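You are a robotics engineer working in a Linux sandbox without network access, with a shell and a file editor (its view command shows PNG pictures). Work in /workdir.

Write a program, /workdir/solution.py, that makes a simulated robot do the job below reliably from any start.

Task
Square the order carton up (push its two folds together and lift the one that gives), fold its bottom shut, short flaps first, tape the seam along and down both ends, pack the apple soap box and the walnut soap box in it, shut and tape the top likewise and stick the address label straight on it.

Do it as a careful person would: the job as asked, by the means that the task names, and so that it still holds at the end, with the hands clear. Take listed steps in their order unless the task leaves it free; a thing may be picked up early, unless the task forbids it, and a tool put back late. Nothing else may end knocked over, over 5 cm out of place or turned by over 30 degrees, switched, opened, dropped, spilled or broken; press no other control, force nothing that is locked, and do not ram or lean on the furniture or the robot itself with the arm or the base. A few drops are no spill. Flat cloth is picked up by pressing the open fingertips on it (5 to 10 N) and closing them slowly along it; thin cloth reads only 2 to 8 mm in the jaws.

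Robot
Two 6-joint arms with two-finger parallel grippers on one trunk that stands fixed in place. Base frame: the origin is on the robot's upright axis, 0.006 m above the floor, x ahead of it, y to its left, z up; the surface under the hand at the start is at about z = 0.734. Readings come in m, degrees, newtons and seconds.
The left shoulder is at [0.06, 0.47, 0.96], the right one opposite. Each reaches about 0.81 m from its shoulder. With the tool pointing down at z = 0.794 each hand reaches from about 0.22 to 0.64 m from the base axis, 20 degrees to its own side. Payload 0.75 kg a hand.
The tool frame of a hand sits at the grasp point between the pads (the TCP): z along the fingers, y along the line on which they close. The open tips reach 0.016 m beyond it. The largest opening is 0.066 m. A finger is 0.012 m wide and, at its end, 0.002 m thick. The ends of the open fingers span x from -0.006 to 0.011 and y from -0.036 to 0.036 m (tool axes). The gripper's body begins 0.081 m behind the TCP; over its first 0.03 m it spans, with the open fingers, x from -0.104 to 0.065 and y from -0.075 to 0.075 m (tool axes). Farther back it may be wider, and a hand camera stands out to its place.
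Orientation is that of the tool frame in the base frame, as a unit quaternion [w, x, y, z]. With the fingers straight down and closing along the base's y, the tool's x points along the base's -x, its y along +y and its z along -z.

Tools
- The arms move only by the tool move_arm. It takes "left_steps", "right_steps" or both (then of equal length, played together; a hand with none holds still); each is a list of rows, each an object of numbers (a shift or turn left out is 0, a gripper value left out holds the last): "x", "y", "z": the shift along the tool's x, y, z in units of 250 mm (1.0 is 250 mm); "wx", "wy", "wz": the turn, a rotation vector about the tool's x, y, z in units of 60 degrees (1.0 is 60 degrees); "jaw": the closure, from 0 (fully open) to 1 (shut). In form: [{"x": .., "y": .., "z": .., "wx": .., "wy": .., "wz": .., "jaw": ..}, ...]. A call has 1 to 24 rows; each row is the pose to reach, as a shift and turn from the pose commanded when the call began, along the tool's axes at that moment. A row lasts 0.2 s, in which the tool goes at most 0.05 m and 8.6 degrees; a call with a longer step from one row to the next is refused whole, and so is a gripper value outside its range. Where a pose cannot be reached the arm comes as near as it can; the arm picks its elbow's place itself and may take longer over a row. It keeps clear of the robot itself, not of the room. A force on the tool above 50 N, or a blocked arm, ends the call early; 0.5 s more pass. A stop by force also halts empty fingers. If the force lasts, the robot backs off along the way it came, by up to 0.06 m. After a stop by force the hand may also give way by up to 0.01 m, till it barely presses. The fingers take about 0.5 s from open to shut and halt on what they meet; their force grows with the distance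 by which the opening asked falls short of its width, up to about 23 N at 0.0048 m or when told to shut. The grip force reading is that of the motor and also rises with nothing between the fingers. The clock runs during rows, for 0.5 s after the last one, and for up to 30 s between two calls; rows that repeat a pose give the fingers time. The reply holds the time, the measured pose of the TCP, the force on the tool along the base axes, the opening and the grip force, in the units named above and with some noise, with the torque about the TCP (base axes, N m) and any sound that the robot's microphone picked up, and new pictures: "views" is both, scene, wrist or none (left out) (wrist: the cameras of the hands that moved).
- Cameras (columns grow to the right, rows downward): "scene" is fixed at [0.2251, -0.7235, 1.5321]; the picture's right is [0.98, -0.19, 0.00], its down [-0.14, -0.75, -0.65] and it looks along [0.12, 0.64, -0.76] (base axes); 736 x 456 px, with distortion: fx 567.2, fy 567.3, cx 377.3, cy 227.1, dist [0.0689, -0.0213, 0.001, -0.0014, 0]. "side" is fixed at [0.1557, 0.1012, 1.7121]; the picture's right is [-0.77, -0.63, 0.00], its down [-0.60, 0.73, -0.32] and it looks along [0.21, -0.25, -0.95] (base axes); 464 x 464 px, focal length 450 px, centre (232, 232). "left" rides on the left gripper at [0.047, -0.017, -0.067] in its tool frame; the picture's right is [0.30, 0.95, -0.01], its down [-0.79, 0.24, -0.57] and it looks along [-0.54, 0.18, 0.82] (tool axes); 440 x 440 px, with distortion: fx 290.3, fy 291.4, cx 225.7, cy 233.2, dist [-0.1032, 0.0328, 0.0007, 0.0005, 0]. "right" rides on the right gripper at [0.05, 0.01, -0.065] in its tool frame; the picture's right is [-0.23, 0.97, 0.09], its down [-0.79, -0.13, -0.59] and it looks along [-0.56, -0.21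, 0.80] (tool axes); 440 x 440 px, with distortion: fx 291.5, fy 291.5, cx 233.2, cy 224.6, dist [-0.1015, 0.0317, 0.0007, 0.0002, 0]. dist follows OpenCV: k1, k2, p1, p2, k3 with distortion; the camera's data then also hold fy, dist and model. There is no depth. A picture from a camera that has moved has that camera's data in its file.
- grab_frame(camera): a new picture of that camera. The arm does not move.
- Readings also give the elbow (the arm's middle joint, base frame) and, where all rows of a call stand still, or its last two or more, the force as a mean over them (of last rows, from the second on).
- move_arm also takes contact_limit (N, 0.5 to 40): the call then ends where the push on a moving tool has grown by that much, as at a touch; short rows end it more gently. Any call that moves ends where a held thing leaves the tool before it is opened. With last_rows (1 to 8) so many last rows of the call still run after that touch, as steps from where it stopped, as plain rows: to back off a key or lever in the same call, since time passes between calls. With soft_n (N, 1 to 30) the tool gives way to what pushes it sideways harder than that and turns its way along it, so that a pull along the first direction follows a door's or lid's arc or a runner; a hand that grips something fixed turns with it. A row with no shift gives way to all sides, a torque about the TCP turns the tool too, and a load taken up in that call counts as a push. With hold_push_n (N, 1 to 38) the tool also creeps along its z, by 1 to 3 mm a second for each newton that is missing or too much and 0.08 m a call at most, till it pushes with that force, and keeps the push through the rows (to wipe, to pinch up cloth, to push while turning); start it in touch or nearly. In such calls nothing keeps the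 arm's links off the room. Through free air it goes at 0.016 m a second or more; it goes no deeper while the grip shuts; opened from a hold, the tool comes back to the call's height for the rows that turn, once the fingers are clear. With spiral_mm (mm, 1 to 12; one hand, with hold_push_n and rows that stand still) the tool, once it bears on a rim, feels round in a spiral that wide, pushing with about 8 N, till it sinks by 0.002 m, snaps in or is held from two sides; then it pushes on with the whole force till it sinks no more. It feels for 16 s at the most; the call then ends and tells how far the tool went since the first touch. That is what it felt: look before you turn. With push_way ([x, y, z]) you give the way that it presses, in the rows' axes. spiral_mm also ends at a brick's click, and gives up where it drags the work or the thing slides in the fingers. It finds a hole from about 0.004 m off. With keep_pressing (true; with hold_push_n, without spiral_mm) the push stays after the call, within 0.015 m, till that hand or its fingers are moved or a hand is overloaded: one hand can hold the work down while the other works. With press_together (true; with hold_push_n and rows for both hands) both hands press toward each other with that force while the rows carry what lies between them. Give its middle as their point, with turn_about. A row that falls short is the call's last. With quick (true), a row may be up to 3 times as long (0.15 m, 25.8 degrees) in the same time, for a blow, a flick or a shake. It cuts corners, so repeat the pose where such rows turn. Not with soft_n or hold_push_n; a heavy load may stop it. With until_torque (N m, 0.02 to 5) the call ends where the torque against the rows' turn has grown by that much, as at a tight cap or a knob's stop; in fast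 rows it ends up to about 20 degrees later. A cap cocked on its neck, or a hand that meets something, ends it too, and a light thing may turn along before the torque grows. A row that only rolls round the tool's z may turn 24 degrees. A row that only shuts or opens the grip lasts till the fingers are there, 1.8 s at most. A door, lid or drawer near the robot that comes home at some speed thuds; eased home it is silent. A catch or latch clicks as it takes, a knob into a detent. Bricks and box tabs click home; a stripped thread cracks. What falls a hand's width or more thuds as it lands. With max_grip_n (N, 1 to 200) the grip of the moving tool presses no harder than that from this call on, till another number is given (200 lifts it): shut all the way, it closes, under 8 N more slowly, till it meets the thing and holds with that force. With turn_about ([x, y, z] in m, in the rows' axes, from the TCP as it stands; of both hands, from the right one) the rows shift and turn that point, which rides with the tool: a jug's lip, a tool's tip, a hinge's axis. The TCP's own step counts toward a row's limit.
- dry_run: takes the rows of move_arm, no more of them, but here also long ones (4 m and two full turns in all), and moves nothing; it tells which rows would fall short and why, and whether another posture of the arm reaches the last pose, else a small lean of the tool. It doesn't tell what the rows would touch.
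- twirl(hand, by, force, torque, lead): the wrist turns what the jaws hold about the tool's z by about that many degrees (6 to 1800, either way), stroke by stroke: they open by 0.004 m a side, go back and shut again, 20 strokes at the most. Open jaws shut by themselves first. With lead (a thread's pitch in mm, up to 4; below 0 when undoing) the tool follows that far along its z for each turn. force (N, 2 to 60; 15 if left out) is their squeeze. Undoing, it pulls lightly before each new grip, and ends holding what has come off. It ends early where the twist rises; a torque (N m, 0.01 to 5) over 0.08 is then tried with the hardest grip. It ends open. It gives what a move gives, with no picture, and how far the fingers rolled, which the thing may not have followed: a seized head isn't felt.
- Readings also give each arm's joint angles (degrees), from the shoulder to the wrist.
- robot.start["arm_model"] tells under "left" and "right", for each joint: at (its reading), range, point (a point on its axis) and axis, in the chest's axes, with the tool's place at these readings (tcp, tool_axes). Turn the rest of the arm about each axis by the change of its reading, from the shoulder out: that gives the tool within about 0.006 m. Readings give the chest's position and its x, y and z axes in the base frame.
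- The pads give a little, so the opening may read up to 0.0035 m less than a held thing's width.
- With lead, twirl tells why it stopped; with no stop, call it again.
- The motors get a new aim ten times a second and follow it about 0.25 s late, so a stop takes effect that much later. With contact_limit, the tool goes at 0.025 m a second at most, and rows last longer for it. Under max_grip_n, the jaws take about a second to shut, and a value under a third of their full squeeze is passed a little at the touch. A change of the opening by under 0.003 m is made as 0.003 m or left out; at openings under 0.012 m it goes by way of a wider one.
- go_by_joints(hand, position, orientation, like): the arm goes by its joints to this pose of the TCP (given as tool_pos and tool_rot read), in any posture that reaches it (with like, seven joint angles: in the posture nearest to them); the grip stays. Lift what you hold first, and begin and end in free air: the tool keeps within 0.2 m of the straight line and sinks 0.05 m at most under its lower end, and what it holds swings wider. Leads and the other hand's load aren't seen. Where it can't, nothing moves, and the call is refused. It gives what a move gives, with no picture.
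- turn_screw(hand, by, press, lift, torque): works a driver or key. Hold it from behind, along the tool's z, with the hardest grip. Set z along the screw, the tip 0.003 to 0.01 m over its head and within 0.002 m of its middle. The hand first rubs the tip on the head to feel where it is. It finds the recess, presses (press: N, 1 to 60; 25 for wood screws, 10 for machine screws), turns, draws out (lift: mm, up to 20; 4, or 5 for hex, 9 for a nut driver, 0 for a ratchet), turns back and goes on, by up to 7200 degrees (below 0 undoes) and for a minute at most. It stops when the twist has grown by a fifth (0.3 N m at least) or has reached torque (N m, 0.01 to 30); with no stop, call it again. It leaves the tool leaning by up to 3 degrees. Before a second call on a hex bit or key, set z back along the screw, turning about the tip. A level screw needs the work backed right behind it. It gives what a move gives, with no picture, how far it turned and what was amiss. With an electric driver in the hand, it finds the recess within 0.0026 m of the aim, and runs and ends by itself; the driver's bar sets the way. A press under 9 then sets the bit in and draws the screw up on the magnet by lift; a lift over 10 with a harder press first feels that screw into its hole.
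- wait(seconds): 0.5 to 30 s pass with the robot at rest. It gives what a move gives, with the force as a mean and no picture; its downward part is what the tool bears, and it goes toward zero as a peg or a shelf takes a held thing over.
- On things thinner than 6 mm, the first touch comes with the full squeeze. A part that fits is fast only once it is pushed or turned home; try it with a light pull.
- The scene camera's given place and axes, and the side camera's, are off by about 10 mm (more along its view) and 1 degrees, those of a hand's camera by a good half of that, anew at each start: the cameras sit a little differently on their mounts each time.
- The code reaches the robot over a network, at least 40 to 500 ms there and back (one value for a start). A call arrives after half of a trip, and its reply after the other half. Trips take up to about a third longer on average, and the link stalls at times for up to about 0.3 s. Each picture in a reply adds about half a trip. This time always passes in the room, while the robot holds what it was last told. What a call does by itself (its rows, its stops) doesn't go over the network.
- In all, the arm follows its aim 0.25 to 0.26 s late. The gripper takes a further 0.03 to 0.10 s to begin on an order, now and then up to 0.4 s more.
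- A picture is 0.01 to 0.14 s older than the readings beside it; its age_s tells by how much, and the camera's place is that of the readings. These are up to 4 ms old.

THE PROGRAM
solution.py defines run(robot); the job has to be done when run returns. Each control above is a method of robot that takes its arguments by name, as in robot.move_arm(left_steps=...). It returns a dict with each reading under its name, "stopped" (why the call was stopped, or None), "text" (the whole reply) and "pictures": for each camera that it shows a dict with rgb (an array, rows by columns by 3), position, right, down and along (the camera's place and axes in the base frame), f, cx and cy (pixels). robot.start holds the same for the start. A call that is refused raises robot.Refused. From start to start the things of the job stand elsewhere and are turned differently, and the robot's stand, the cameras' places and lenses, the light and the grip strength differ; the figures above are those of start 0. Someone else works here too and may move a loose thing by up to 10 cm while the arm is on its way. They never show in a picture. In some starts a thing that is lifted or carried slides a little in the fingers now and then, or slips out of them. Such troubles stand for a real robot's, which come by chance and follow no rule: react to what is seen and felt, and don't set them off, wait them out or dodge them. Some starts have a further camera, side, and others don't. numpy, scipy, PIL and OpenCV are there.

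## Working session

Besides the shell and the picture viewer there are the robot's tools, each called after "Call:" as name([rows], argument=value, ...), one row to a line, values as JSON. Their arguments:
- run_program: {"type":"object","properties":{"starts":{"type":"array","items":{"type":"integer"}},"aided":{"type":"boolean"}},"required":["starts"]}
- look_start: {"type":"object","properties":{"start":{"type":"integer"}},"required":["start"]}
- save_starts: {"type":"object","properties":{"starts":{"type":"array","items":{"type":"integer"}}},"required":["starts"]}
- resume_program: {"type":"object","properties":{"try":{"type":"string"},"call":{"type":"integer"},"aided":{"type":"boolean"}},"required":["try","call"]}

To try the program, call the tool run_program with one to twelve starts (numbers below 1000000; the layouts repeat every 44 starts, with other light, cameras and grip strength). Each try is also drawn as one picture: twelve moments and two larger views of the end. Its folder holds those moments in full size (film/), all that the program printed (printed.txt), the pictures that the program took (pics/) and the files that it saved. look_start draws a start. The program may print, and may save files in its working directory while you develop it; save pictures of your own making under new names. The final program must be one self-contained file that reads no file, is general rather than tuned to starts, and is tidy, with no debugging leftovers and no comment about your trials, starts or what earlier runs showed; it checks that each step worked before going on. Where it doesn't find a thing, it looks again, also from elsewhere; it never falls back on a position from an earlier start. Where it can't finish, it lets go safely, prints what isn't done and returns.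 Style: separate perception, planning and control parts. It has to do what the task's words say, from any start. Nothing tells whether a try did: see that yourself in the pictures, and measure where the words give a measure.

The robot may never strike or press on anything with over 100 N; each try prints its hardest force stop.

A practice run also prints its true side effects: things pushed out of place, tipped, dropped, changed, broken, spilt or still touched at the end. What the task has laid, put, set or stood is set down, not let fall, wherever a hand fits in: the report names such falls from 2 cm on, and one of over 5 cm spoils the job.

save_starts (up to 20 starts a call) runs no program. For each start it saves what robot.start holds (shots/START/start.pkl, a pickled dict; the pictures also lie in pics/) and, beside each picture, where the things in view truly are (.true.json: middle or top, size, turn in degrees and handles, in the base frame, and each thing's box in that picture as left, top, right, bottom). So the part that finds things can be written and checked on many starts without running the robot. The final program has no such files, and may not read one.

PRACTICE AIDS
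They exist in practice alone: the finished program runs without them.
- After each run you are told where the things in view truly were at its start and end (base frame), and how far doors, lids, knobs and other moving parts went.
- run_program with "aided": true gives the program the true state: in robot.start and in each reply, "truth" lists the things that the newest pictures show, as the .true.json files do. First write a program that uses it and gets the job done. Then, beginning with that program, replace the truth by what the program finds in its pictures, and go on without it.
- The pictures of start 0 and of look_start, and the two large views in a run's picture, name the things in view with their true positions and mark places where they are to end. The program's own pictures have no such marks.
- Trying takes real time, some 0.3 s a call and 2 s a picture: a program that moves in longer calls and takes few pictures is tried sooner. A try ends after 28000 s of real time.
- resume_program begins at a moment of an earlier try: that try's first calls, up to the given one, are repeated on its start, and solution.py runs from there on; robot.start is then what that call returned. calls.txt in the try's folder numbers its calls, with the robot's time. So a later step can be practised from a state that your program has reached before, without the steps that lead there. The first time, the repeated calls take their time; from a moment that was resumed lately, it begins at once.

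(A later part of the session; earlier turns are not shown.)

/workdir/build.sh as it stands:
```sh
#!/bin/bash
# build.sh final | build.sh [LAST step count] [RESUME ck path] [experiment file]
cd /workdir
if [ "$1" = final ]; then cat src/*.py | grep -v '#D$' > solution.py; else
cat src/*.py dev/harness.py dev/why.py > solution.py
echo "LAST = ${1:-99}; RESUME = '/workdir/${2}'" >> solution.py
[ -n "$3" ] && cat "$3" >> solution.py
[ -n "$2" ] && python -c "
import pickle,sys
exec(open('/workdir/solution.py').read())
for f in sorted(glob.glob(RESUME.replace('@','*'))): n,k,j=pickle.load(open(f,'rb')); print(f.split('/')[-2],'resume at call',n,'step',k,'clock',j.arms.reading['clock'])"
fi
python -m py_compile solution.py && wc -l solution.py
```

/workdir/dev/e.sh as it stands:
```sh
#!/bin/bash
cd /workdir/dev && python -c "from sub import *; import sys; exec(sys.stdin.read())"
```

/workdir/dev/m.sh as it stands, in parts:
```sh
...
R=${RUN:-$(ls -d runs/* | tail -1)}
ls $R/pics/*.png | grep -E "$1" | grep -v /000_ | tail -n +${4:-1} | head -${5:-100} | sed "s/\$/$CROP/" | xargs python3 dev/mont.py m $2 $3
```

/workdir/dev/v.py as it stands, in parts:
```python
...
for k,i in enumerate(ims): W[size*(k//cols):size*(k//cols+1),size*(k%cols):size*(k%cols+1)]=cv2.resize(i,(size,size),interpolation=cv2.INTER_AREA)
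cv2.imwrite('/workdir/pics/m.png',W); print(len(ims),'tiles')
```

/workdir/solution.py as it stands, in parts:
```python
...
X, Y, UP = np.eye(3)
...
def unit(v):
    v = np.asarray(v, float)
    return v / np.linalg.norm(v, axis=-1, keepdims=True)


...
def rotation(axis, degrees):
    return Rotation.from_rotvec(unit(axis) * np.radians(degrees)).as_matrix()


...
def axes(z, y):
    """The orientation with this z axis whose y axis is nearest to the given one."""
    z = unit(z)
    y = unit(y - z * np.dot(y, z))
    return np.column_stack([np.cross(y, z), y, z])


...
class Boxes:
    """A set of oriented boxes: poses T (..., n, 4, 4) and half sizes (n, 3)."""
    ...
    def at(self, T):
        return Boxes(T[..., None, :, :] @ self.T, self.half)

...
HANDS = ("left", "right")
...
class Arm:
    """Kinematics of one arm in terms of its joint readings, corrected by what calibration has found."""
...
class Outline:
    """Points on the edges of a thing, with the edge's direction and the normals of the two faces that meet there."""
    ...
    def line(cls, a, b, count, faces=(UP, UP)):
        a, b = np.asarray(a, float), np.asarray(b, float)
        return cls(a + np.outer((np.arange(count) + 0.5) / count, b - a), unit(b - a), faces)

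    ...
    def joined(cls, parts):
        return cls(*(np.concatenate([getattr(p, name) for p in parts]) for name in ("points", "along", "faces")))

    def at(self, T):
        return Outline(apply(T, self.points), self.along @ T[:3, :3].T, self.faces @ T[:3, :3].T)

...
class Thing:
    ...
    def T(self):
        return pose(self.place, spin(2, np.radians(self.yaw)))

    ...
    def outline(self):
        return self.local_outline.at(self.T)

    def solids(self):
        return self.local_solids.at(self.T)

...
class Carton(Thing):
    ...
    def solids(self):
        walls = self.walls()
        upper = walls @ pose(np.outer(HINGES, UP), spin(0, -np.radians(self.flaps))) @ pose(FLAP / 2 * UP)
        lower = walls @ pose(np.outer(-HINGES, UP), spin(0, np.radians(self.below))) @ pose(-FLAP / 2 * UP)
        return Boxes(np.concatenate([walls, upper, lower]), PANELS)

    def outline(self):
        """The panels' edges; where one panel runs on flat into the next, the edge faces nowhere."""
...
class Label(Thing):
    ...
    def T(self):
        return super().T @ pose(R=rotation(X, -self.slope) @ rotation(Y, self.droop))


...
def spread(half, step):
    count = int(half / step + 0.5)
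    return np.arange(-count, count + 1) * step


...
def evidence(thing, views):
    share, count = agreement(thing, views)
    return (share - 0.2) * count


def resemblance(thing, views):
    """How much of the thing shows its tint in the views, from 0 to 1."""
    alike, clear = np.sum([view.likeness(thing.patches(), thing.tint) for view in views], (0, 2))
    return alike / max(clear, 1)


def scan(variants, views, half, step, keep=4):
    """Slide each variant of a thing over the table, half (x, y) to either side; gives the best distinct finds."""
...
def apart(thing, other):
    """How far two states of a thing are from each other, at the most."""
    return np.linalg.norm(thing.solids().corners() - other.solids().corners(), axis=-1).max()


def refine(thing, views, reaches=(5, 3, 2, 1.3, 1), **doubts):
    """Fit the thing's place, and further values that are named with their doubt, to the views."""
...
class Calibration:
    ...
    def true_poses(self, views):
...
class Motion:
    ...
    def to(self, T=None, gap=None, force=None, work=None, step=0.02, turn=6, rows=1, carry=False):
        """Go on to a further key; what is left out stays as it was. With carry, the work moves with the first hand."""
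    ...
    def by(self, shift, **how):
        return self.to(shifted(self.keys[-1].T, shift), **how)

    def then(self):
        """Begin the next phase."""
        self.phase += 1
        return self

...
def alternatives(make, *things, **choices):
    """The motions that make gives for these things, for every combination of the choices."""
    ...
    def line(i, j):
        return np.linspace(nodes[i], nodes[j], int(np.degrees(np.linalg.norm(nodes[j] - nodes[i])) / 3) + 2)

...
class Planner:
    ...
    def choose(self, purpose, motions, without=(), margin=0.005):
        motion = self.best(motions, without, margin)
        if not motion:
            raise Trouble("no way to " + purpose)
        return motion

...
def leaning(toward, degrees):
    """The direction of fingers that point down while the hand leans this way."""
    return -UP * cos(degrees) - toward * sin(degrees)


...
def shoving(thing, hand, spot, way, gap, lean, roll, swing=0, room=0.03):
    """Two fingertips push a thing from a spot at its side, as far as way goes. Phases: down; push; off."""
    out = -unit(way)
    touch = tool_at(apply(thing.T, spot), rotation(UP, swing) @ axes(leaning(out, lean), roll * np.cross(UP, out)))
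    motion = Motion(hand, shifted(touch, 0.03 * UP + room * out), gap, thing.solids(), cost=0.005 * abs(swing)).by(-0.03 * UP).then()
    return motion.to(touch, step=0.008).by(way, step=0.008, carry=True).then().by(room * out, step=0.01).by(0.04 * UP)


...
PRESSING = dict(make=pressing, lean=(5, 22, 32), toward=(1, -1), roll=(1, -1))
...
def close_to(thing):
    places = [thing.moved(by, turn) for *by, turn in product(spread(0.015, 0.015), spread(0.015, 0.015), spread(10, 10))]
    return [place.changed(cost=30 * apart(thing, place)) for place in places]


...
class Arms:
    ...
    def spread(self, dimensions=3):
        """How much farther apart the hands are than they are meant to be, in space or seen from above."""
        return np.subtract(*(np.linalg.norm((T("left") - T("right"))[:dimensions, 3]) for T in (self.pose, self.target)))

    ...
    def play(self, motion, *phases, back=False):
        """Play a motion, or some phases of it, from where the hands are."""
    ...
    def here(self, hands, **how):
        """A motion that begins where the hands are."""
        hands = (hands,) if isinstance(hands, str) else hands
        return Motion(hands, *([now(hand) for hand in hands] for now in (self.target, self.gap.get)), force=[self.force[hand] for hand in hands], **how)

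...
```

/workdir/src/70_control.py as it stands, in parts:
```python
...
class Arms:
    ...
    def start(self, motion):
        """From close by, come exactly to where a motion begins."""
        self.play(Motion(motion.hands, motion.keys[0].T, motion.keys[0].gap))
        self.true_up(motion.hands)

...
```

```bash
cd /workdir && sed -n 74,108p src/50_perception.py; sed -n 220,227p src/50_perception.py; sed -n 258,266p src/50_perception.py; sed -n 56,61p src/66_skills2.py; sed -n 88,93p src/66_skills2.py;  sed -n 109,114p src/66_skills2.py
```

```text
    doubts = {"x": 0.01, "y": 0.01, "yaw": 5, **doubts}
    cameras = [view.T for view in views]

    def moved(x):
        return thing.changed(**{name: getattr(thing, name) + doubt * step for (name, doubt), step in zip(doubts.items(), x)})

    return moved(settle(lambda x: (moved(x).outline(), moved(x).solids(), cameras), np.zeros(len(doubts)), views, reaches))


def locate(variants, views, half, step, keep=4, **doubts):
    """The best fit, starting from what a scan finds and from the middle variant, which is preferred a little."""
    expected = variants[len(variants) // 2]
    return max((refine(thing, views, **doubts) for thing in [expected, *scan(variants, views, half, step, keep)]),
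               key=lambda thing: evidence(thing,
                                          views) * (0.2 + resemblance(thing, views)) * (1.1 if apart(thing, expected) < 0.005 else 1))


def turned(thing, half, step):
    return [thing.changed(yaw=thing.yaw + by) for by in spread(half, step)]


def follow(thing, views, wide, flaps_known=False):
    """Find a thing again close to where it is expected (0), in a wide area round that (1), or lying any way in a wider one (2)."""
    half, step, turns = ((0.02, 0.005, (6, 3)), (0.14, 0.009, (42, 6)), (0.3, 0.009, (90 if isinstance(thing, Carton) else 176, 8)))[wide]
    if isinstance(thing, Soap) and wide:
        turns = 84, 12
    if not isinstance(thing, Carton) or thing.corner < 5 and wide < 2:
        return locate(turned(thing, *turns), views, (half, half), step, 3)
    corners = [thing.corner] if thing.taped or thing.below else np.arange(2, 125,
                                                                          11.0) if wide else np.maximum(thing.corner + spread(12, 6), 2)
    variants = [variant.changed(corner=corner) for variant in turned(thing, *turns) for corner in corners]
    found = locate(variants, views, (half, half), step, 3, corner=5, **{f"flap{k}": 4 for k in range(4) if not thing.taped})
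    if flaps_known or thing.taped or isinstance(thing, LyingCarton) or convincing(found, views) and not wide:
        return found
    return follow(with_flaps_found(found, LONG + SHORT, views), views, 0, True)

        def arrange(x):
            self.adopt(x[:count])
            now = moved(x)
            return Outline.joined([thing.outline() for thing in now]), sum((thing.solids() for thing in now),
                                                                           Boxes()), self.true_poses(views)

        return moved(settle(arrange, np.r_[self.x, np.zeros(1 + 3 * len(things))], views, reaches, steady))
        return carton.changed(x=place[0], y=place[1], table=place[2], yaw=carton.yaw - x[3] * 2)


FINGER_EDGES = Outline.joined([Outline.line(*np.multiply(ends, (1, side, 1)) / 1000, count, (-UP, -UP)) for side in (1, -1)
                               for *ends, count in (
    ((-13.6, 35.9, -15.6), (-2.3, 32.8, 16), 14), ((-2.3, 32.8, 16), (8, 32.9, 16.3), 6), ((7.4, 34.7, 16.2), (12.2, 45.4, -8.1), 14))])


def seat_of(mount, views):
def pushing(soap, goal, **how):
    """Shut fingertips shove a soap box along one of its own axes."""
    way = goal.place - soap.place
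    return shoving(soap, spot=0.018 * UP - unit(way) @ soap.T[:3, :3] * (np.array(soap.size) / 2 + 0.006), way=way, gap=0, room=0.007,
                   **how)

            else:
                spot, force = hinge + backing * UP - (0.006 + clear) * inward, max(force @ inward, 0) * inward
            R = rotation(np.cross(UP, crease) * np.sign(crease @ Y) * -Arm(hand).sign, sideways) @ axes(leaning(-inward, lean),
                                                                                                        roll * inward)
            gaps.append(gap * (wall in flaps))
            T.append(tool_at(spot + above * UP, R, -roll * gaps[-1] / 2))


FOLDING = {SHORT: dict(make=folding, flaps=[SHORT], styles=list(product((1, -1), (20, 28), (0, -8, 8)))),
           **{(flap,): dict(make=folding, flaps=[(flap,)], styles=list(product((1, -1), (15, 30, 40), (0, 15, 30, 40))))
              for flap in range(4)}}
```

```bash
cd /workdir && dev/e.sh <<'EOF'
sub(50,'''    expected = variants[len(variants) // 2]
    return max((refine(thing, views, **doubts) for thing in [expected, *scan(variants, views, half, step, keep)]),
               key=lambda thing: evidence(thing,
                                          views) * (0.2 + resemblance(thing, views)) * (1.1 if apart(thing, expected) < 0.005 else 1))
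''','''    def merit(thing):
        return evidence(thing, views) * (0.2 + resemblance(thing, views)) * (1.1 if apart(thing, expected) < 0.005 else 1)

    expected = variants[len(variants) // 2]
    return max((refine(thing, views, **doubts) for thing in [expected, *scan(variants, views, half, step, keep)]), key=merit)
''')
sub(50,'''    corners = [thing.corner] if thing.taped or thing.below else np.arange(2, 125,
                                                                          11.0) if wide else np.maximum(thing.corner + spread(12, 6), 2)
''','''    if thing.taped or thing.below:
        corners = [thing.corner]
    else:
        corners = np.arange(2, 125, 11.0) if wide else np.maximum(thing.corner + spread(12, 6), 2)
''')
sub(50,'''            return Outline.joined([thing.outline() for thing in now]), sum((thing.solids() for thing in now),
                                                                           Boxes()), self.true_poses(views)
''','''            solids = sum((thing.solids() for thing in now), Boxes())
            return Outline.joined([thing.outline() for thing in now]), solids, self.true_poses(views)
''')
sub(50,'''FINGER_EDGES = Outline.joined([Outline.line(*np.multiply(ends, (1, side, 1)) / 1000, count, (-UP, -UP)) for side in (1, -1)
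                               for *ends, count in (
    ((-13.6, 35.9, -15.6), (-2.3, 32.8, 16), 14), ((-2.3, 32.8, 16), (8, 32.9, 16.3), 6), ((7.4, 34.7, 16.2), (12.2, 45.4, -8.1), 14))])
''','''FINGER_EDGES = Outline.joined([Outline.line(*np.multiply(ends, (1, side, 1)) / 1000, count, (-UP, -UP)) for side in (1, -1)
                               for *ends, count in (((-13.6, 35.9, -15.6), (-2.3, 32.8, 16), 14),
                                                    ((-2.3, 32.8, 16), (8, 32.9, 16.3), 6),
                                                    ((7.4, 34.7, 16.2), (12.2, 45.4, -8.1), 14))])
''')
sub(66,'''    return shoving(soap, spot=0.018 * UP - unit(way) @ soap.T[:3, :3] * (np.array(soap.size) / 2 + 0.006), way=way, gap=0, room=0.007,
                   **how)
''','''    spot = 0.018 * UP - unit(way) @ soap.T[:3, :3] * (np.array(soap.size) / 2 + 0.006)
    return shoving(soap, spot=spot, way=way, gap=0, room=0.007, **how)
''')
sub(66,'''            R = rotation(np.cross(UP, crease) * np.sign(crease @ Y) * -Arm(hand).sign, sideways) @ axes(leaning(-inward, lean),
                                                                                                        roll * inward)
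''','''            tilted = rotation(np.cross(UP, crease) * np.sign(crease @ Y) * -Arm(hand).sign, sideways)
            R = tilted @ axes(leaning(-inward, lean), roll * inward)
''')
sub(65,'''    motion.to(twisted @ grasp, work=thing.solids().at(twisted), step=0.012).then().by(height * UP, gap=0, force=pull, step=0.012,
                                                                                      carry=True)
''','''    motion.to(twisted @ grasp, work=thing.solids().at(twisted), step=0.012).then()
    motion.by(height * UP, gap=0, force=pull, step=0.012, carry=True)
''')
sub(80,'''            motion = self.planner.choose(f"put the {name} back", alternatives(laying, thing=close_to(thing), hand=[hand], grip=[grip]),
                                         margin=0)
''','''            ways = alternatives(laying, thing=close_to(thing), hand=[hand], grip=[grip])
            motion = self.planner.choose(f"put the {name} back", ways, margin=0)
''')
sub(85,'''                self.arms.play(self.arms.here(HANDS).to(force=0, rows=3).by(np.outer([-0.02, 0.02], carton.T[:3, 0]),
                                                                            step=0.007).by(0.05 * UP))
''','''                outward = np.outer([-0.02, 0.02], carton.T[:3, 0])
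                self.arms.play(self.arms.here(HANDS).to(force=0, rows=3).by(outward, step=0.007).by(0.05 * UP))
''')
sub(85,'''        press = self.planner.choose("hold the label down", alternatives(carton=[carton], hand=["right"], spots=[spots], **PRESSING),
                                    ["carton"])
''','''        presses = alternatives(carton=[carton], hand=["right"], spots=[spots], **PRESSING)
        press = self.planner.choose("hold the label down", presses, ["carton"])
''')
EOF
./build.sh >/dev/null && (cd dev && G='^zzz' timeout 500 python mock.py 0 14 2 28 | cut -c1-300); ./build.sh final && md5sum solution.py
```

```text
 2 846s cpu59 
28 852s cpu48 
2720 solution.py
d18d5cf55627cb9c3f8cad441e87a033  solution.py
```

Call:
run_program(starts=[40,41,42,43,2005,3011,4023,5036])

```text
start 40: the program ran to its end; ended at 1366 s after 710 calls; force stops 0; side effects: none; picture: runs/111_start40/film.png
truly, at the start (base frame, m): order carton middle [0.44, -0.145, 0.74], turned -86.0 degrees; apple soap box middle [0.445, 0.239, 0.753], turned -30.0 degrees; order carton inside top [0.396, -0.149, 0.816], turned -86.0 degrees; walnut soap box middle [0.329, 0.029, 0.753], turned -58.0 degrees; address label middle [0.565, 0.134, 0.813], turned -74.0 degrees; order carton left bottom flap middle [0.353, -0.117, 0.746], turned to 0.0 degrees (shut 90.0, open 0.0); order carton front bottom flap middle [0.352, -0.152, 0.74], turned to 0.0 degrees (shut 90.0, open 0.0); order carton left wall middle [0.438, -0.11, 0.746], turned to 2.0 degrees (shut 90.0, open 0.0); order carton back bottom flap middle [0.363, -0.301, 0.749], turned to 0.0 degrees (shut 90.0, open 0.0); order carton left top flap middle [0.522, -0.104, 0.746], turned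 to 0.0 degrees (shut 90.0, open 0.0); order carton back wall middle [0.452, -0.295, 0.749], turned to 178.0 degrees (shut 90.0, open 0.0); order carton front top flap middle [0.529, -0.138, 0.74], turned to 0.0 degrees (shut 90.0, open 0.0); order carton right bottom flap middle [0.37, -0.336, 0.742], turned to -0.0 degrees (shut 90.0, open 0.0); label feeder middle [0.59, 0.142, 0.775], turned -74.0 degrees; order carton right wall middle [0.454, -0.33, 0.742], turned to 2.0 degrees (shut 90.0, open 0.0); order carton back top flap middle [0.54, -0.288, 0.749], turned to 0.0 degrees (shut 90.0, open 0.0)
truly, at the end (base frame, m): order carton middle [0.455, -0.039, 0.79], turned -41.0 degrees; address label middle [0.402, -0.095, 0.843], turned -132.0 degrees; red tape gun middle [0.413, -0.486, 0.767], turned -38.0 degrees
truly, parts that move: order carton left bottom flap turns from 90 (shut) to 0 (open) degrees: 0 at the start, 0 to 156.3 on the way, 89.8 at the end; order carton front bottom flap turns from 90 (shut) to 0 (open) degrees: 0 at the start, 0 to 90.4 on the way, 90.1 at the end; order carton left wall turns from 90 (shut) to 0 (open) degrees: 2 at the start, 2 to 135 on the way, 87.5 at the end; order carton back bottom flap turns from 90 (shut) to 0 (open) degrees: 0 at the start, 0 to 90.4 on the way, 90.1 at the end; order carton left top flap turns from 90 (shut) to 0 (open) degrees: 0 at the start, 0 to 155.7 on the way, 91.8 at the end; order carton back wall turns from 90 (shut) to 0 (open) degrees: 178 at the start, 45 to 178 on the way, 92.5 at the end; order carton front top flap turns from 90 (shut) to 0 (open) degrees: 0 at the start, 0 to 90.4 on the way, 90.3 at the end; order carton right bottom flap turns from 90 (shut) to 0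 (open) degrees: -0 at the start, -0 to 155.3 on the way, 89.7 at the end
The carton is packed, taped and labelled.

start 41: the program ran to its end; ended at 1456 s after 660 calls; force stops 0; side effects: none; picture: runs/111_start41/film.png
truly, at the start (base frame, m): order carton middle [0.358, -0.139, 0.737], turned -78.0 degrees; apple soap box middle [0.308, 0.104, 0.75], turned -136.0 degrees; order carton inside top [0.314, -0.148, 0.814], turned -78.0 degrees; walnut soap box middle [0.247, 0.213, 0.75], turned 41.0 degrees; address label middle [0.48, 0.11, 0.811], turned -81.0 degrees; label feeder middle [0.506, 0.114, 0.773], turned -81.0 degrees; order carton left bottom flap middle [0.267, -0.122, 0.744], turned to 0.0 degrees (shut 90.0, open 0.0); order carton front bottom flap middle [0.271, -0.157, 0.737], turned to 0.0 degrees (shut 90.0, open 0.0); order carton left wall middle [0.35, -0.104, 0.744], turned to 2.0 degrees (shut 90.0, open 0.0); order carton left top flap middle [0.433, -0.087, 0.744], turned to 0.0 degrees (shut 90.0, open 0.0); order carton front top flap middle [0.444, -0.12, 0.737], turned to 0.0 degrees (shut 90.0, open 0.0); order carton back bottom flap middle [0.301, -0.304, 0.746], turned to 0.0 degrees (shut 90.0, open 0.0); order carton back wall middle [0.388, -0.285, 0.746], turned to 178.0 degrees (shut 90.0, open 0.0); order carton back top flap middle [0.475, -0.267, 0.746], turned to 0.0 degrees (shut 90.0, open 0.0)
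truly, at the end (base frame, m): order carton middle [0.463, -0.04, 0.788], turned -42.0 degrees; address label middle [0.407, -0.093, 0.84], turned -134.0 degrees; red tape gun middle [0.45, -0.488, 0.764], turned 53.0 degrees
truly, parts that move: order carton left bottom flap turns from 90 (shut) to 0 (open) degrees: 0 at the start, 0 to 155.9 on the way, 89.9 at the end; order carton front bottom flap turns from 90 (shut) to 0 (open) degrees: 0 at the start, 0 to 90.5 on the way, 90.1 at the end; order carton left wall turns from 90 (shut) to 0 (open) degrees: 2 at the start, 2 to 135 on the way, 87.8 at the end; order carton left top flap turns from 90 (shut) to 0 (open) degrees: 0 at the start, 0 to 155.6 on the way, 92.4 at the end; order carton front top flap turns from 90 (shut) to 0 (open) degrees: 0 at the start, 0 to 90.4 on the way, 90.4 at the end; order carton back bottom flap turns from 90 (shut) to 0 (open) degrees: 0 at the start, 0 to 90.4 on the way, 90 at the end; order carton back wall turns from 90 (shut) to 0 (open) degrees: 178 at the start, 45 to 178 on the way, 92.2 at the end; order carton back top flap turns from 90 (shut) to 0 (open) degrees: 0 at the start, -1.3 to 90.5 on the way, 90.4 at the end
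The carton is packed, taped and labelled.

start 42: the program ran to its end; ended at 1323 s after 663 calls; force stops 0; side effects: none; picture: runs/111_start42/film.png
truly, at the start (base frame, m): order carton middle [0.485, -0.126, 0.732], turned -105.0 degrees; apple soap box middle [0.31, -0.003, 0.746], turned 72.0 degrees; order carton inside top [0.442, -0.115, 0.809], turned -105.0 degrees; walnut soap box middle [0.331, 0.144, 0.746], turned -160.0 degrees; address label middle [0.433, 0.126, 0.806], turned -86.0 degrees; order carton back bottom flap middle [0.36, -0.248, 0.742], turned to 0.0 degrees (shut 90.0, open 0.0); order carton front bottom flap middle [0.399, -0.103, 0.732], turned to 0.0 degrees (shut 90.0, open 0.0); order carton left bottom flap middle [0.412, -0.07, 0.739], turned to 0.0 degrees (shut 90.0, open 0.0); label feeder middle [0.459, 0.127, 0.768], turned -86.0 degrees; order carton back wall middle [0.446, -0.271, 0.742], turned to 178.0 degrees (shut 90.0, open 0.0); order carton left wall middle [0.494, -0.092, 0.739], turned to 2.0 degrees (shut 90.0, open 0.0); order carton back top flap middle [0.532, -0.294, 0.742], turned to 0.0 degrees (shut 90.0, open 0.0); order carton front top flap middle [0.571, -0.15, 0.732], turned to 0.0 degrees (shut 90.0, open 0.0); order carton left top flap middle [0.576, -0.115, 0.739], turned to 0.0 degrees (shut 90.0, open 0.0)
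truly, at the end (base frame, m): order carton middle [0.451, -0.059, 0.783], turned -38.0 degrees; address label middle [0.401, -0.12, 0.835], turned -129.0 degrees; red tape gun middle [0.378, -0.569, 0.76], turned 41.0 degrees; order carton back wall middle [0.362, -0.185, 0.783], turned to 92.5 degrees (shut 90.0, open 0.0)
truly, parts that move: order carton back bottom flap turns from 90 (shut) to 0 (open) degrees: 0 at the start, 0 to 90.4 on the way, 90.2 at the end; order carton front bottom flap turns from 90 (shut) to 0 (open) degrees: 0 at the start, 0 to 90.4 on the way, 90.2 at the end; order carton left bottom flap turns from 90 (shut) to 0 (open) degrees: 0 at the start, 0 to 155.8 on the way, 89.9 at the end; order carton back wall turns from 90 (shut) to 0 (open) degrees: 178 at the start, 45 to 178 on the way, 92.5 at the end; order carton left wall turns from 90 (shut) to 0 (open) degrees: 2 at the start, 2 to 135 on the way, 87.5 at the end; order carton back top flap turns from 90 (shut) to 0 (open) degrees: 0 at the start, -0.1 to 90.4 on the way, 90.4 at the end; order carton front top flap turns from 90 (shut) to 0 (open) degrees: 0 at the start, -1.6 to 90.4 on the way, 90.4 at the end; order carton left top flap turns from 90 (shut) to 0 (open) degrees: 0 at the start, 0 to 155.7 on the way, 92.3 at the end
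The carton is packed, taped and labelled.

start 43: the program ran to its end; ended at 1346 s after 702 calls; force stops 0; side effects: none; picture: runs/111_start43/film.png
truly, at the start (base frame, m): order carton middle [0.414, -0.095, 0.744], turned -71.0 degrees; apple soap box middle [0.365, 0.184, 0.758], turned -36.0 degrees; order carton inside top [0.372, -0.11, 0.821], turned -71.0 degrees; walnut soap box middle [0.264, 0.117, 0.758], turned 37.0 degrees; address label middle [0.482, 0.218, 0.818], turned -60.0 degrees; label feeder middle [0.505, 0.231, 0.78], turned -60.0 degrees; order carton left bottom flap middle [0.322, -0.09, 0.751], turned to 0.0 degrees (shut 90.0, open 0.0); order carton front bottom flap middle [0.33, -0.124, 0.744], turned to 0.0 degrees (shut 90.0, open 0.0); order carton left wall middle [0.403, -0.062, 0.751], turned to 2.0 degrees (shut 90.0, open 0.0); order carton left top flap middle [0.483, -0.034, 0.751], turned to 0.0 degrees (shut 90.0, open 0.0); order carton front top flap middle [0.498, -0.066, 0.744], turned to 0.0 degrees (shut 90.0, open 0.0); order carton back bottom flap middle [0.38, -0.266, 0.754], turned to 0.0 degrees (shut 90.0, open 0.0); order carton back wall middle [0.464, -0.236, 0.754], turned to 178.0 degrees (shut 90.0, open 0.0); order carton right bottom flap middle [0.395, -0.298, 0.747], turned to -0.0 degrees (shut 90.0, open 0.0); order carton right wall middle [0.476, -0.27, 0.747], turned to 2.0 degrees (shut 90.0, open 0.0); order carton back top flap middle [0.548, -0.207, 0.754], turned to 0.0 degrees (shut 90.0, open 0.0)
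truly, at the end (base frame, m): order carton middle [0.446, -0.046, 0.795], turned -39.0 degrees; address label middle [0.393, -0.104, 0.847], turned -131.0 degrees; red tape gun middle [0.512, -0.445, 0.772], turned 20.0 degrees; label feeder middle [0.505, 0.231, 0.78], turned -60.0 degrees
truly, parts that move: order carton left bottom flap turns from 90 (shut) to 0 (open) degrees: 0 at the start, 0 to 155.9 on the way, 89.9 at the end; order carton front bottom flap turns from 90 (shut) to 0 (open) degrees: 0 at the start, 0 to 90.6 on the way, 90.2 at the end; order carton left wall turns from 90 (shut) to 0 (open) degrees: 2 at the start, 2 to 135 on the way, 88.5 at the end; order carton left top flap turns from 90 (shut) to 0 (open) degrees: 0 at the start, 0 to 155.9 on the way, 92.3 at the end; order carton front top flap turns from 90 (shut) to 0 (open) degrees: 0 at the start, -0.5 to 90.4 on the way, 90.4 at the end; order carton back bottom flap turns from 90 (shut) to 0 (open) degrees: 0 at the start, 0 to 90.5 on the way, 90.2 at the end; order carton back wall turns from 90 (shut) to 0 (open) degrees: 178 at the start, 45 to 178 on the way, 91.5 at the end; order carton right bottom flap turns from 90 (shut) to 0 (open) degrees: -0 at the start, -0 to 156.2 on the way, 89.9 at the end
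Trouble: no place to work on the carton
The carton is packed, taped and labelled.

start 2005: the program ran to its end; ended at 1313 s after 685 calls; force stops 0; side effects: none; picture: runs/111_start2005/film.png
truly, at the start (base frame, m): order carton middle [0.402, -0.102, 0.739], turned -78.0 degrees; apple soap box middle [0.268, 0.3, 0.752], turned -109.0 degrees; order carton inside top [0.359, -0.111, 0.815], turned -78.0 degrees; walnut soap box middle [0.331, 0.121, 0.752], turned 71.0 degrees; address label middle [0.538, 0.143, 0.812], turned -97.0 degrees; order carton left wall middle [0.395, -0.068, 0.745], turned to 2.0 degrees (shut 90.0, open 0.0); order carton left bottom flap middle [0.312, -0.085, 0.745], turned to 0.0 degrees (shut 90.0, open 0.0); order carton front bottom flap middle [0.315, -0.12, 0.739], turned to 0.0 degrees (shut 90.0, open 0.0); order carton left top flap middle [0.479, -0.051, 0.745], turned to 0.0 degrees (shut 90.0, open 0.0); order carton front top flap middle [0.489, -0.085, 0.739], turned to 0.0 degrees (shut 90.0, open 0.0); order carton back wall middle [0.432, -0.249, 0.748], turned to 178.0 degrees (shut 90.0, open 0.0); order carton back bottom flap middle [0.345, -0.267, 0.748], turned to 0.0 degrees (shut 90.0, open 0.0); order carton back top flap middle [0.519, -0.232, 0.748], turned to 0.0 degrees (shut 90.0, open 0.0); order carton right wall middle [0.439, -0.284, 0.741], turned to 2.0 degrees (shut 90.0, open 0.0); order carton right bottom flap middle [0.356, -0.301, 0.741], turned to -0.0 degrees (shut 90.0, open 0.0); order carton right top flap middle [0.522, -0.267, 0.741], turned to -0.0 degrees (shut 90.0, open 0.0)
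truly, at the end (base frame, m): order carton middle [0.465, -0.041, 0.789], turned -40.0 degrees; address label middle [0.412, -0.098, 0.842], turned -129.0 degrees; red tape gun middle [0.489, -0.512, 0.766], turned 7.0 degrees
truly, parts that move: order carton left wall turns from 90 (shut) to 0 (open) degrees: 2 at the start, 2 to 135 on the way, 87.5 at the end; order carton left bottom flap turns from 90 (shut) to 0 (open) degrees: 0 at the start, 0 to 156.1 on the way, 89.7 at the end; order carton front bottom flap turns from 90 (shut) to 0 (open) degrees: 0 at the start, 0 to 90.4 on the way, 90 at the end; order carton left top flap turns from 90 (shut) to 0 (open) degrees: 0 at the start, 0 to 155.5 on the way, 92 at the end; order carton front top flap turns from 90 (shut) to 0 (open) degrees: 0 at the start, -0.8 to 90.4 on the way, 90.3 at the end; order carton back wall turns from 90 (shut) to 0 (open) degrees: 178 at the start, 45 to 178 on the way, 92.5 at the end; order carton back bottom flap turns from 90 (shut) to 0 (open) degrees: 0 at the start, 0 to 90.4 on the way, 90.1 at the end; order carton back top flap turns from 90 (shut) to 0 (open) degrees: 0 at the start, -1.5 to 90.5 on the way, 90.4 at the end
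The carton is packed, taped and labelled.

start 3011: the program ran to its end; ended at 1411 s after 694 calls; force stops 0; side effects: none; picture: runs/111_start3011/film.png
truly, at the start (base frame, m): order carton middle [0.421, -0.115, 0.733], turned -71.0 degrees; apple soap box middle [0.374, 0.269, 0.746], turned -87.0 degrees; order carton inside top [0.379, -0.13, 0.81], turned -71.0 degrees; walnut soap box middle [0.372, 0.069, 0.746], turned -80.0 degrees; address label middle [0.484, 0.128, 0.806], turned -99.0 degrees; order carton left bottom flap middle [0.329, -0.11, 0.739], turned to 0.0 degrees (shut 90.0, open 0.0); order carton front bottom flap middle [0.337, -0.145, 0.733], turned to 0.0 degrees (shut 90.0, open 0.0); order carton left wall middle [0.409, -0.082, 0.739], turned to 2.0 degrees (shut 90.0, open 0.0); order carton left top flap middle [0.489, -0.054, 0.739], turned to 0.0 degrees (shut 90.0, open 0.0); order carton front top flap middle [0.504, -0.086, 0.733], turned to 0.0 degrees (shut 90.0, open 0.0); order carton back bottom flap middle [0.387, -0.286, 0.742], turned to 0.0 degrees (shut 90.0, open 0.0); order carton back wall middle [0.47, -0.257, 0.742], turned to 178.0 degrees (shut 90.0, open 0.0); label feeder middle [0.509, 0.124, 0.769], turned -99.0 degrees; order carton back top flap middle [0.554, -0.227, 0.742], turned to 0.0 degrees (shut 90.0, open 0.0)
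truly, at the end (base frame, m): order carton middle [0.453, -0.049, 0.784], turned -41.0 degrees; address label middle [0.399, -0.103, 0.836], turned -129.0 degrees
truly, parts that move: order carton left bottom flap turns from 90 (shut) to 0 (open) degrees: 0 at the start, 0 to 156 on the way, 89.9 at the end; order carton front bottom flap turns from 90 (shut) to 0 (open) degrees: 0 at the start, 0 to 90.4 on the way, 90 at the end; order carton left wall turns from 90 (shut) to 0 (open) degrees: 2 at the start, 2 to 135 on the way, 87.5 at the end; order carton left top flap turns from 90 (shut) to 0 (open) degrees: 0 at the start, 0 to 155.5 on the way, 92.6 at the end; order carton front top flap turns from 90 (shut) to 0 (open) degrees: 0 at the start, -2 to 90.4 on the way, 90.3 at the end; order carton back bottom flap turns from 90 (shut) to 0 (open) degrees: 0 at the start, 0 to 90.4 on the way, 90 at the end; order carton back wall turns from 90 (shut) to 0 (open) degrees: 178 at the start, 45 to 178 on the way, 92.5 at the end; order carton back top flap turns from 90 (shut) to 0 (open) degrees: 0 at the start, -1.6 to 90.4 on the way, 90.4 at the end
Trouble: no place to work on the carton
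The carton is packed, taped and labelled.

start 4023: the program ran to its end; ended at 1294 s after 656 calls; force stops 0; side effects: none; picture: runs/111_start4023/film.png
truly, at the start (base frame, m): order carton middle [0.421, -0.115, 0.733], turned -71.0 degrees; apple soap box middle [0.374, 0.269, 0.746], turned -87.0 degrees; order carton inside top [0.379, -0.13, 0.81], turned -71.0 degrees; walnut soap box middle [0.372, 0.069, 0.746], turned -80.0 degrees; address label middle [0.484, 0.128, 0.806], turned -99.0 degrees; label feeder middle [0.509, 0.124, 0.769], turned -99.0 degrees; order carton front bottom flap middle [0.337, -0.145, 0.733], turned to 0.0 degrees (shut 90.0, open 0.0); order carton left bottom flap middle [0.329, -0.11, 0.739], turned to 0.0 degrees (shut 90.0, open 0.0); order carton back bottom flap middle [0.387, -0.286, 0.742], turned to 0.0 degrees (shut 90.0, open 0.0); order carton left wall middle [0.409, -0.082, 0.739], turned to 2.0 degrees (shut 90.0, open 0.0); order carton back wall middle [0.47, -0.257, 0.742], turned to 178.0 degrees (shut 90.0, open 0.0); order carton front top flap middle [0.504, -0.086, 0.733], turned to 0.0 degrees (shut 90.0, open 0.0); order carton left top flap middle [0.489, -0.054, 0.739], turned to 0.0 degrees (shut 90.0, open 0.0); order carton back top flap middle [0.554, -0.227, 0.742], turned to 0.0 degrees (shut 90.0, open 0.0)
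truly, at the end (base frame, m): order carton middle [0.458, -0.043, 0.784], turned -41.0 degrees; address label middle [0.408, -0.104, 0.836], turned -132.0 degrees
truly, parts that move: order carton front bottom flap turns from 90 (shut) to 0 (open) degrees: 0 at the start, 0 to 90.4 on the way, 90.1 at the end; order carton left bottom flap turns from 90 (shut) to 0 (open) degrees: 0 at the start, 0 to 156.1 on the way, 89.8 at the end; order carton back bottom flap turns from 90 (shut) to 0 (open) degrees: 0 at the start, 0 to 90.4 on the way, 90.1 at the end; order carton left wall turns from 90 (shut) to 0 (open) degrees: 2 at the start, 2 to 135 on the way, 87.5 at the end; order carton back wall turns from 90 (shut) to 0 (open) degrees: 178 at the start, 45 to 178 on the way, 92.5 at the end; order carton front top flap turns from 90 (shut) to 0 (open) degrees: 0 at the start, -3.1 to 90.4 on the way, 90.4 at the end; order carton left top flap turns from 90 (shut) to 0 (open) degrees: 0 at the start, 0 to 155.7 on the way, 92.6 at the end; order carton back top flap turns from 90 (shut) to 0 (open) degrees: 0 at the start, -0.8 to 90.5 on the way, 90.4 at the end
Trouble: stopped in row 11 (right hand): the held thing left the tool; the commanded pose is now the measured one
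The carton is packed, taped and labelled.

start 5036: the program ran to its end; ended at 1616 s after 736 calls; force stops 0; side effects: none; picture: runs/111_start5036/film.png
truly, at the start (base frame, m): order carton middle [0.266, -0.207, 0.744], turned -90.0 degrees; apple soap box middle [0.339, 0.048, 0.757], turned 92.0 degrees; order carton inside top [0.221, -0.206, 0.821], turned -90.0 degrees; walnut soap box middle [0.264, 0.154, 0.757], turned -78.0 degrees; address label middle [0.526, 0.08, 0.817], turned -111.0 degrees; label feeder middle [0.55, 0.07, 0.78], turned -111.0 degrees; order carton left wall middle [0.266, -0.171, 0.751], turned to 2.0 degrees (shut 90.0, open 0.0); order carton left top flap middle [0.351, -0.172, 0.751], turned to 0.0 degrees (shut 90.0, open 0.0); order carton front top flap middle [0.355, -0.207, 0.744], turned to 0.0 degrees (shut 90.0, open 0.0); order carton left bottom flap middle [0.181, -0.171, 0.751], turned to 0.0 degrees (shut 90.0, open 0.0); order carton front bottom flap middle [0.177, -0.206, 0.744], turned to 0.0 degrees (shut 90.0, open 0.0); order carton back wall middle [0.266, -0.356, 0.753], turned to 178.0 degrees (shut 90.0, open 0.0); order carton back top flap middle [0.354, -0.357, 0.753], turned to 0.0 degrees (shut 90.0, open 0.0); order carton back bottom flap middle [0.177, -0.356, 0.753], turned to 0.0 degrees (shut 90.0, open 0.0); order carton right wall middle [0.265, -0.392, 0.747], turned to 2.0 degrees (shut 90.0, open 0.0); order carton right top flap middle [0.35, -0.392, 0.747], turned to -0.0 degrees (shut 90.0, open 0.0)
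truly, at the end (base frame, m): order carton middle [0.457, -0.038, 0.795], turned -40.0 degrees; address label middle [0.409, -0.094, 0.847], turned -131.0 degrees; red tape gun middle [0.377, -0.554, 0.771], turned -25.0 degrees
truly, parts that move: order carton left wall turns from 90 (shut) to 0 (open) degrees: 2 at the start, 2 to 135 on the way, 88.1 at the end; order carton left top flap turns from 90 (shut) to 0 (open) degrees: 0 at the start, 0 to 155.8 on the way, 92.9 at the end; order carton front top flap turns from 90 (shut) to 0 (open) degrees: 0 at the start, 0 to 90.5 on the way, 90.4 at the end; order carton left bottom flap turns from 90 (shut) to 0 (open) degrees: 0 at the start, 0 to 155.1 on the way, 89.9 at the end; order carton front bottom flap turns from 90 (shut) to 0 (open) degrees: 0 at the start, 0 to 90.4 on the way, 90.2 at the end; order carton back wall turns from 90 (shut) to 0 (open) degrees: 178 at the start, 45 to 178 on the way, 91.9 at the end; order carton back top flap turns from 90 (shut) to 0 (open) degrees: 0 at the start, 0 to 90.6 on the way, 90.4 at the end; order carton back bottom flap turns from 90 (shut) to 0 (open) degrees: 0 at the start, 0 to 90.5 on the way, 90.2 at the end
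Trouble: no place to work on the carton
The carton is packed, taped and labelled.
```

```bash
cd /workdir; cp solution.py dev/final_111.py; ls runs/111_start43; head -12 runs/111_start43/calls.txt | cut -c1-200; ls runs/111_start43/pics | wc -l; ls runs/111_start43/pics | tail -8; f=$(ls runs/111_start43/pics/*right.json | tail -1); cat $f | tr -d ' \n' | cut -c1-600; df -h /workdir | tail -1
```

```text
calls.txt
film
film.png
pics
printed.txt
solution.py
1 1.6 s go_by_joints
2 2.5 s go_by_joints
3 5.7 s move_arm
4 6.6 s go_by_joints
5 10.2 s move_arm
6 11.1 s go_by_joints
7 11.2 s grab_frame
8 11.4 s grab_frame
9 18.4 s move_arm
10 21.2 s move_arm
11 21.3 s grab_frame
12 24.0 s move_arm
464
722_right.json
722_right.png
731_scene.json
731_scene.png
732_side.json
732_side.png
733_right.json
733_right.png
{"position":[0.424,-0.4879,0.8933],"right":[-0.0081,0.9976,0.0686],"down":[0.8092,-0.0338,0.5866],"along":[0.5875,0.0602,-0.807],"f":258.9,"cx":219.7,"cy":214.2,"fy":258.8,"dist":[-0.1267,0.0332,0.0002,0.0003,0],"model":"radial","age_s":0.044}
/dev/vda        252G   25G   57G  30% /
```

```bash
cd /workdir && cat > dev/proof.py <<'EOF'
# proof.py RUN start... -> pics/m.png: per start a row of bottom tape ends, packed views, top tape ends, label
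import sys,glob,os,cv2,numpy as np
rows=[]
for s in sys.argv[2:]:
    d=f'/workdir/runs/{sys.argv[1]}_start{s}'; L=[l.split() for l in open(d+'/calls.txt')]
    P=sorted((f for f in glob.glob(d+'/pics/*.png') if int(os.path.basename(f).split('_')[0])),key=lambda f:int(os.path.basename(f).split('_')[0]))
    G=[i for i,l in enumerate(L) if l[3]=='grab_frame']; assert len(G)==len(P),(len(G),len(P)); F=dict(zip(G,P))
    solo=[F[i] for i in G if i-1 not in F and i+1 not in F and float(L[i][1])>330 and 'scene' not in F[i]]
    lab=[F[i] for i in G if 'right' in F[i] and i-1 not in F and i+1 in F and i>[k for k in F if F[k]==solo[-1]][0]]
    if len(solo)!=6 or len(lab)!=2: print(s,[os.path.basename(f) for f in solo+lab])
    last_left=max(k for k,f in enumerate(solo) if 'left' in f)
    pick=solo[:2]+[solo[last_left-1],solo[last_left],solo[-1],lab[-1]]
    ims=[cv2.resize(cv2.imread(f),(250,250),interpolation=cv2.INTER_AREA) for f in pick]
    for im,f in zip(ims,pick): cv2.putText(im,s+' '+os.path.basename(f)[:-4],(3,14),0,.45,(255,255,255))
    rows.append(np.hstack(ims))
cv2.imwrite('/workdir/pics/m.png',np.vstack(rows))
EOF
python dev/proof.py 111 40 41 42 43
```

```text
40 ['218_right.png', '392_left.png', '397_right.png', '450_right.png', '477_left.png', '502_left.png', '656_left.png', '661_right.png', '690_right.png', '721_right.png']
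43 ['363_left.png', '367_right.png', '433_left.png', '467_left.png', '489_left.png', '645_left.png', '650_right.png', '677_right.png', '713_right.png']
```

View /workdir/pics/m.png

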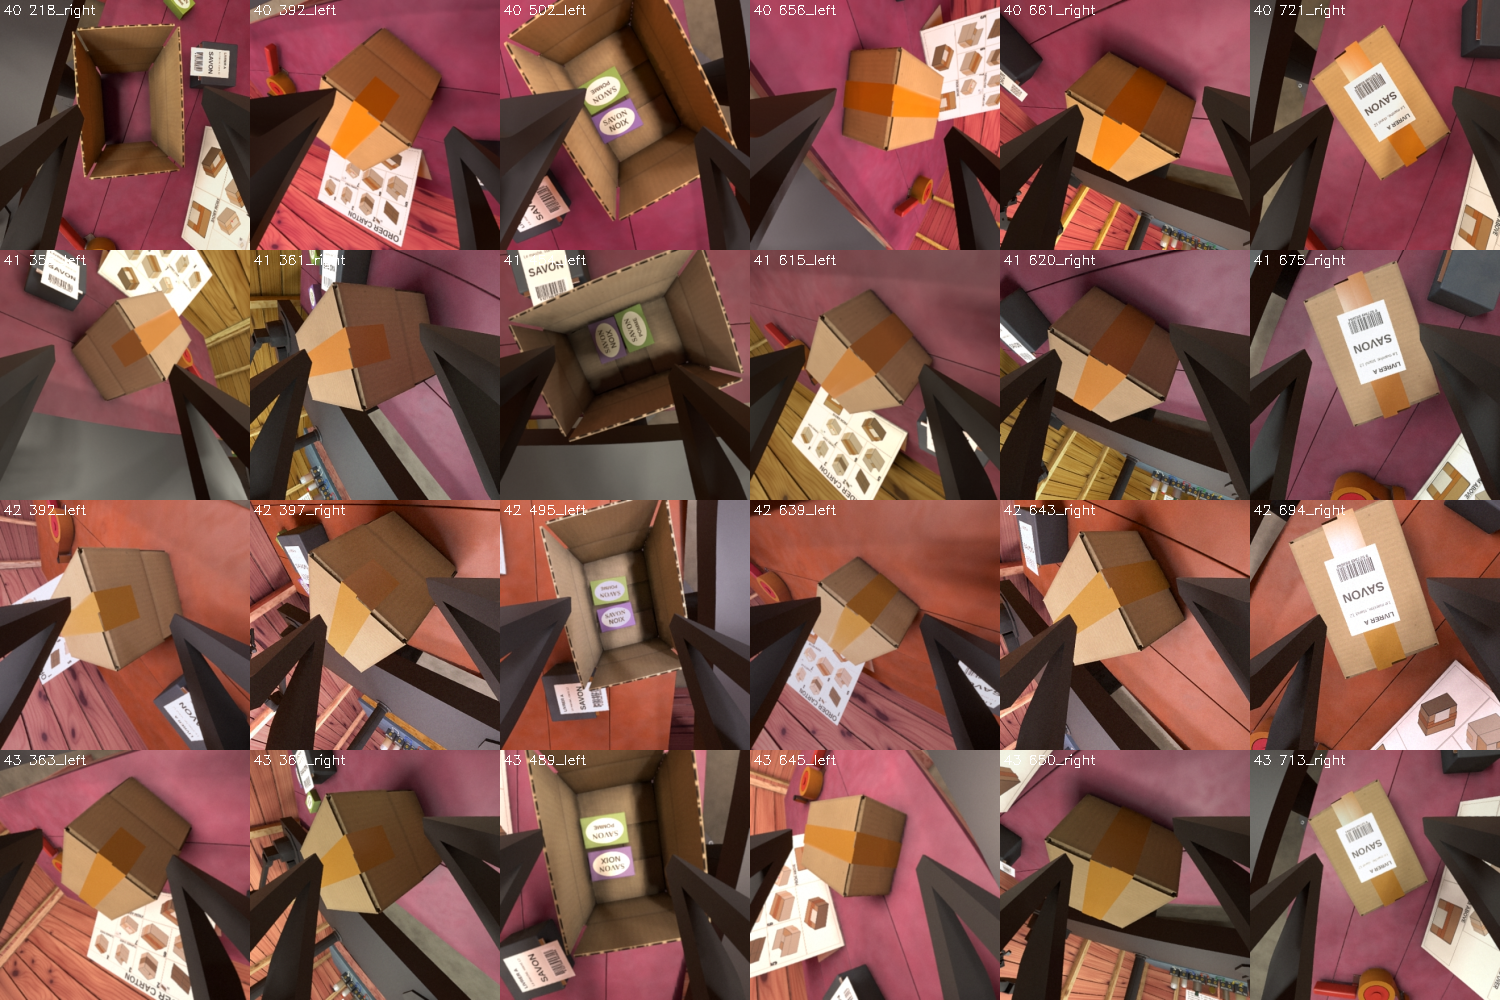

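```bash
cd /workdir && sed -i 's/    pick=solo\[:2\]+/    first=next(k for k in range(len(solo)) if "left" in solo[k] and "right" in solo[k+1] and int(os.path.basename(solo[k+1]).split("_")[0])-int(os.path.basename(solo[k]).split("_")[0])<8)\n    pick=solo[first:first+2]+/' dev/proof.py && python dev/proof.py 111 2005 3011 4023 5036
```

```text
2005 ['371_left.png', '376_right.png', '449_left.png', '474_left.png', '485_right.png', '653_left.png', '658_right.png', '680_right.png', '715_right.png']
4023 ['358_left.png', '362_right.png', '434_left.png', '459_left.png', '485_right.png', '621_left.png', '626_right.png', '653_right.png', '686_right.png']
```

View /workdir/pics/m.png

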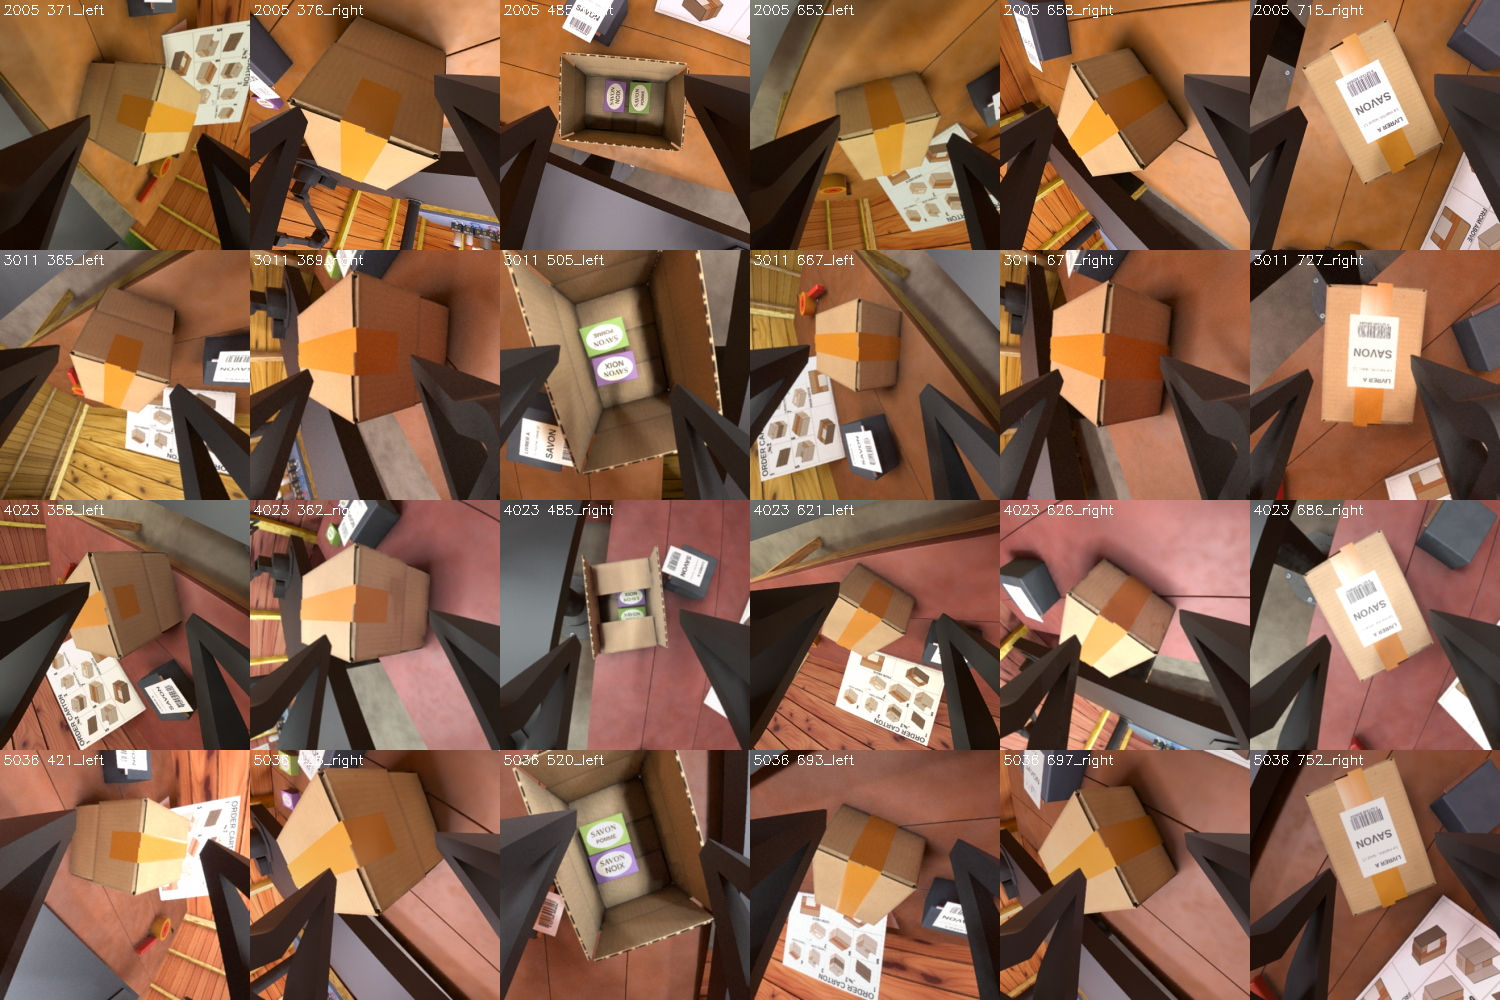

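```bash
cd /workdir && python - <<'EOF'
import cv2,numpy as np
d='runs/111_start4023/pics/'
def c(f,x,y,r): return cv2.resize(cv2.imread(d+f)[y-r:y+r,x-r:x+r],(480,480),interpolation=cv2.INTER_CUBIC)
cv2.imwrite('pics/m.png',np.hstack([c('358_left.png',200,180,75),c('362_right.png',210,180,85),c('621_left.png',215,175,80)]))
EOF
```

```text
(no output)
```

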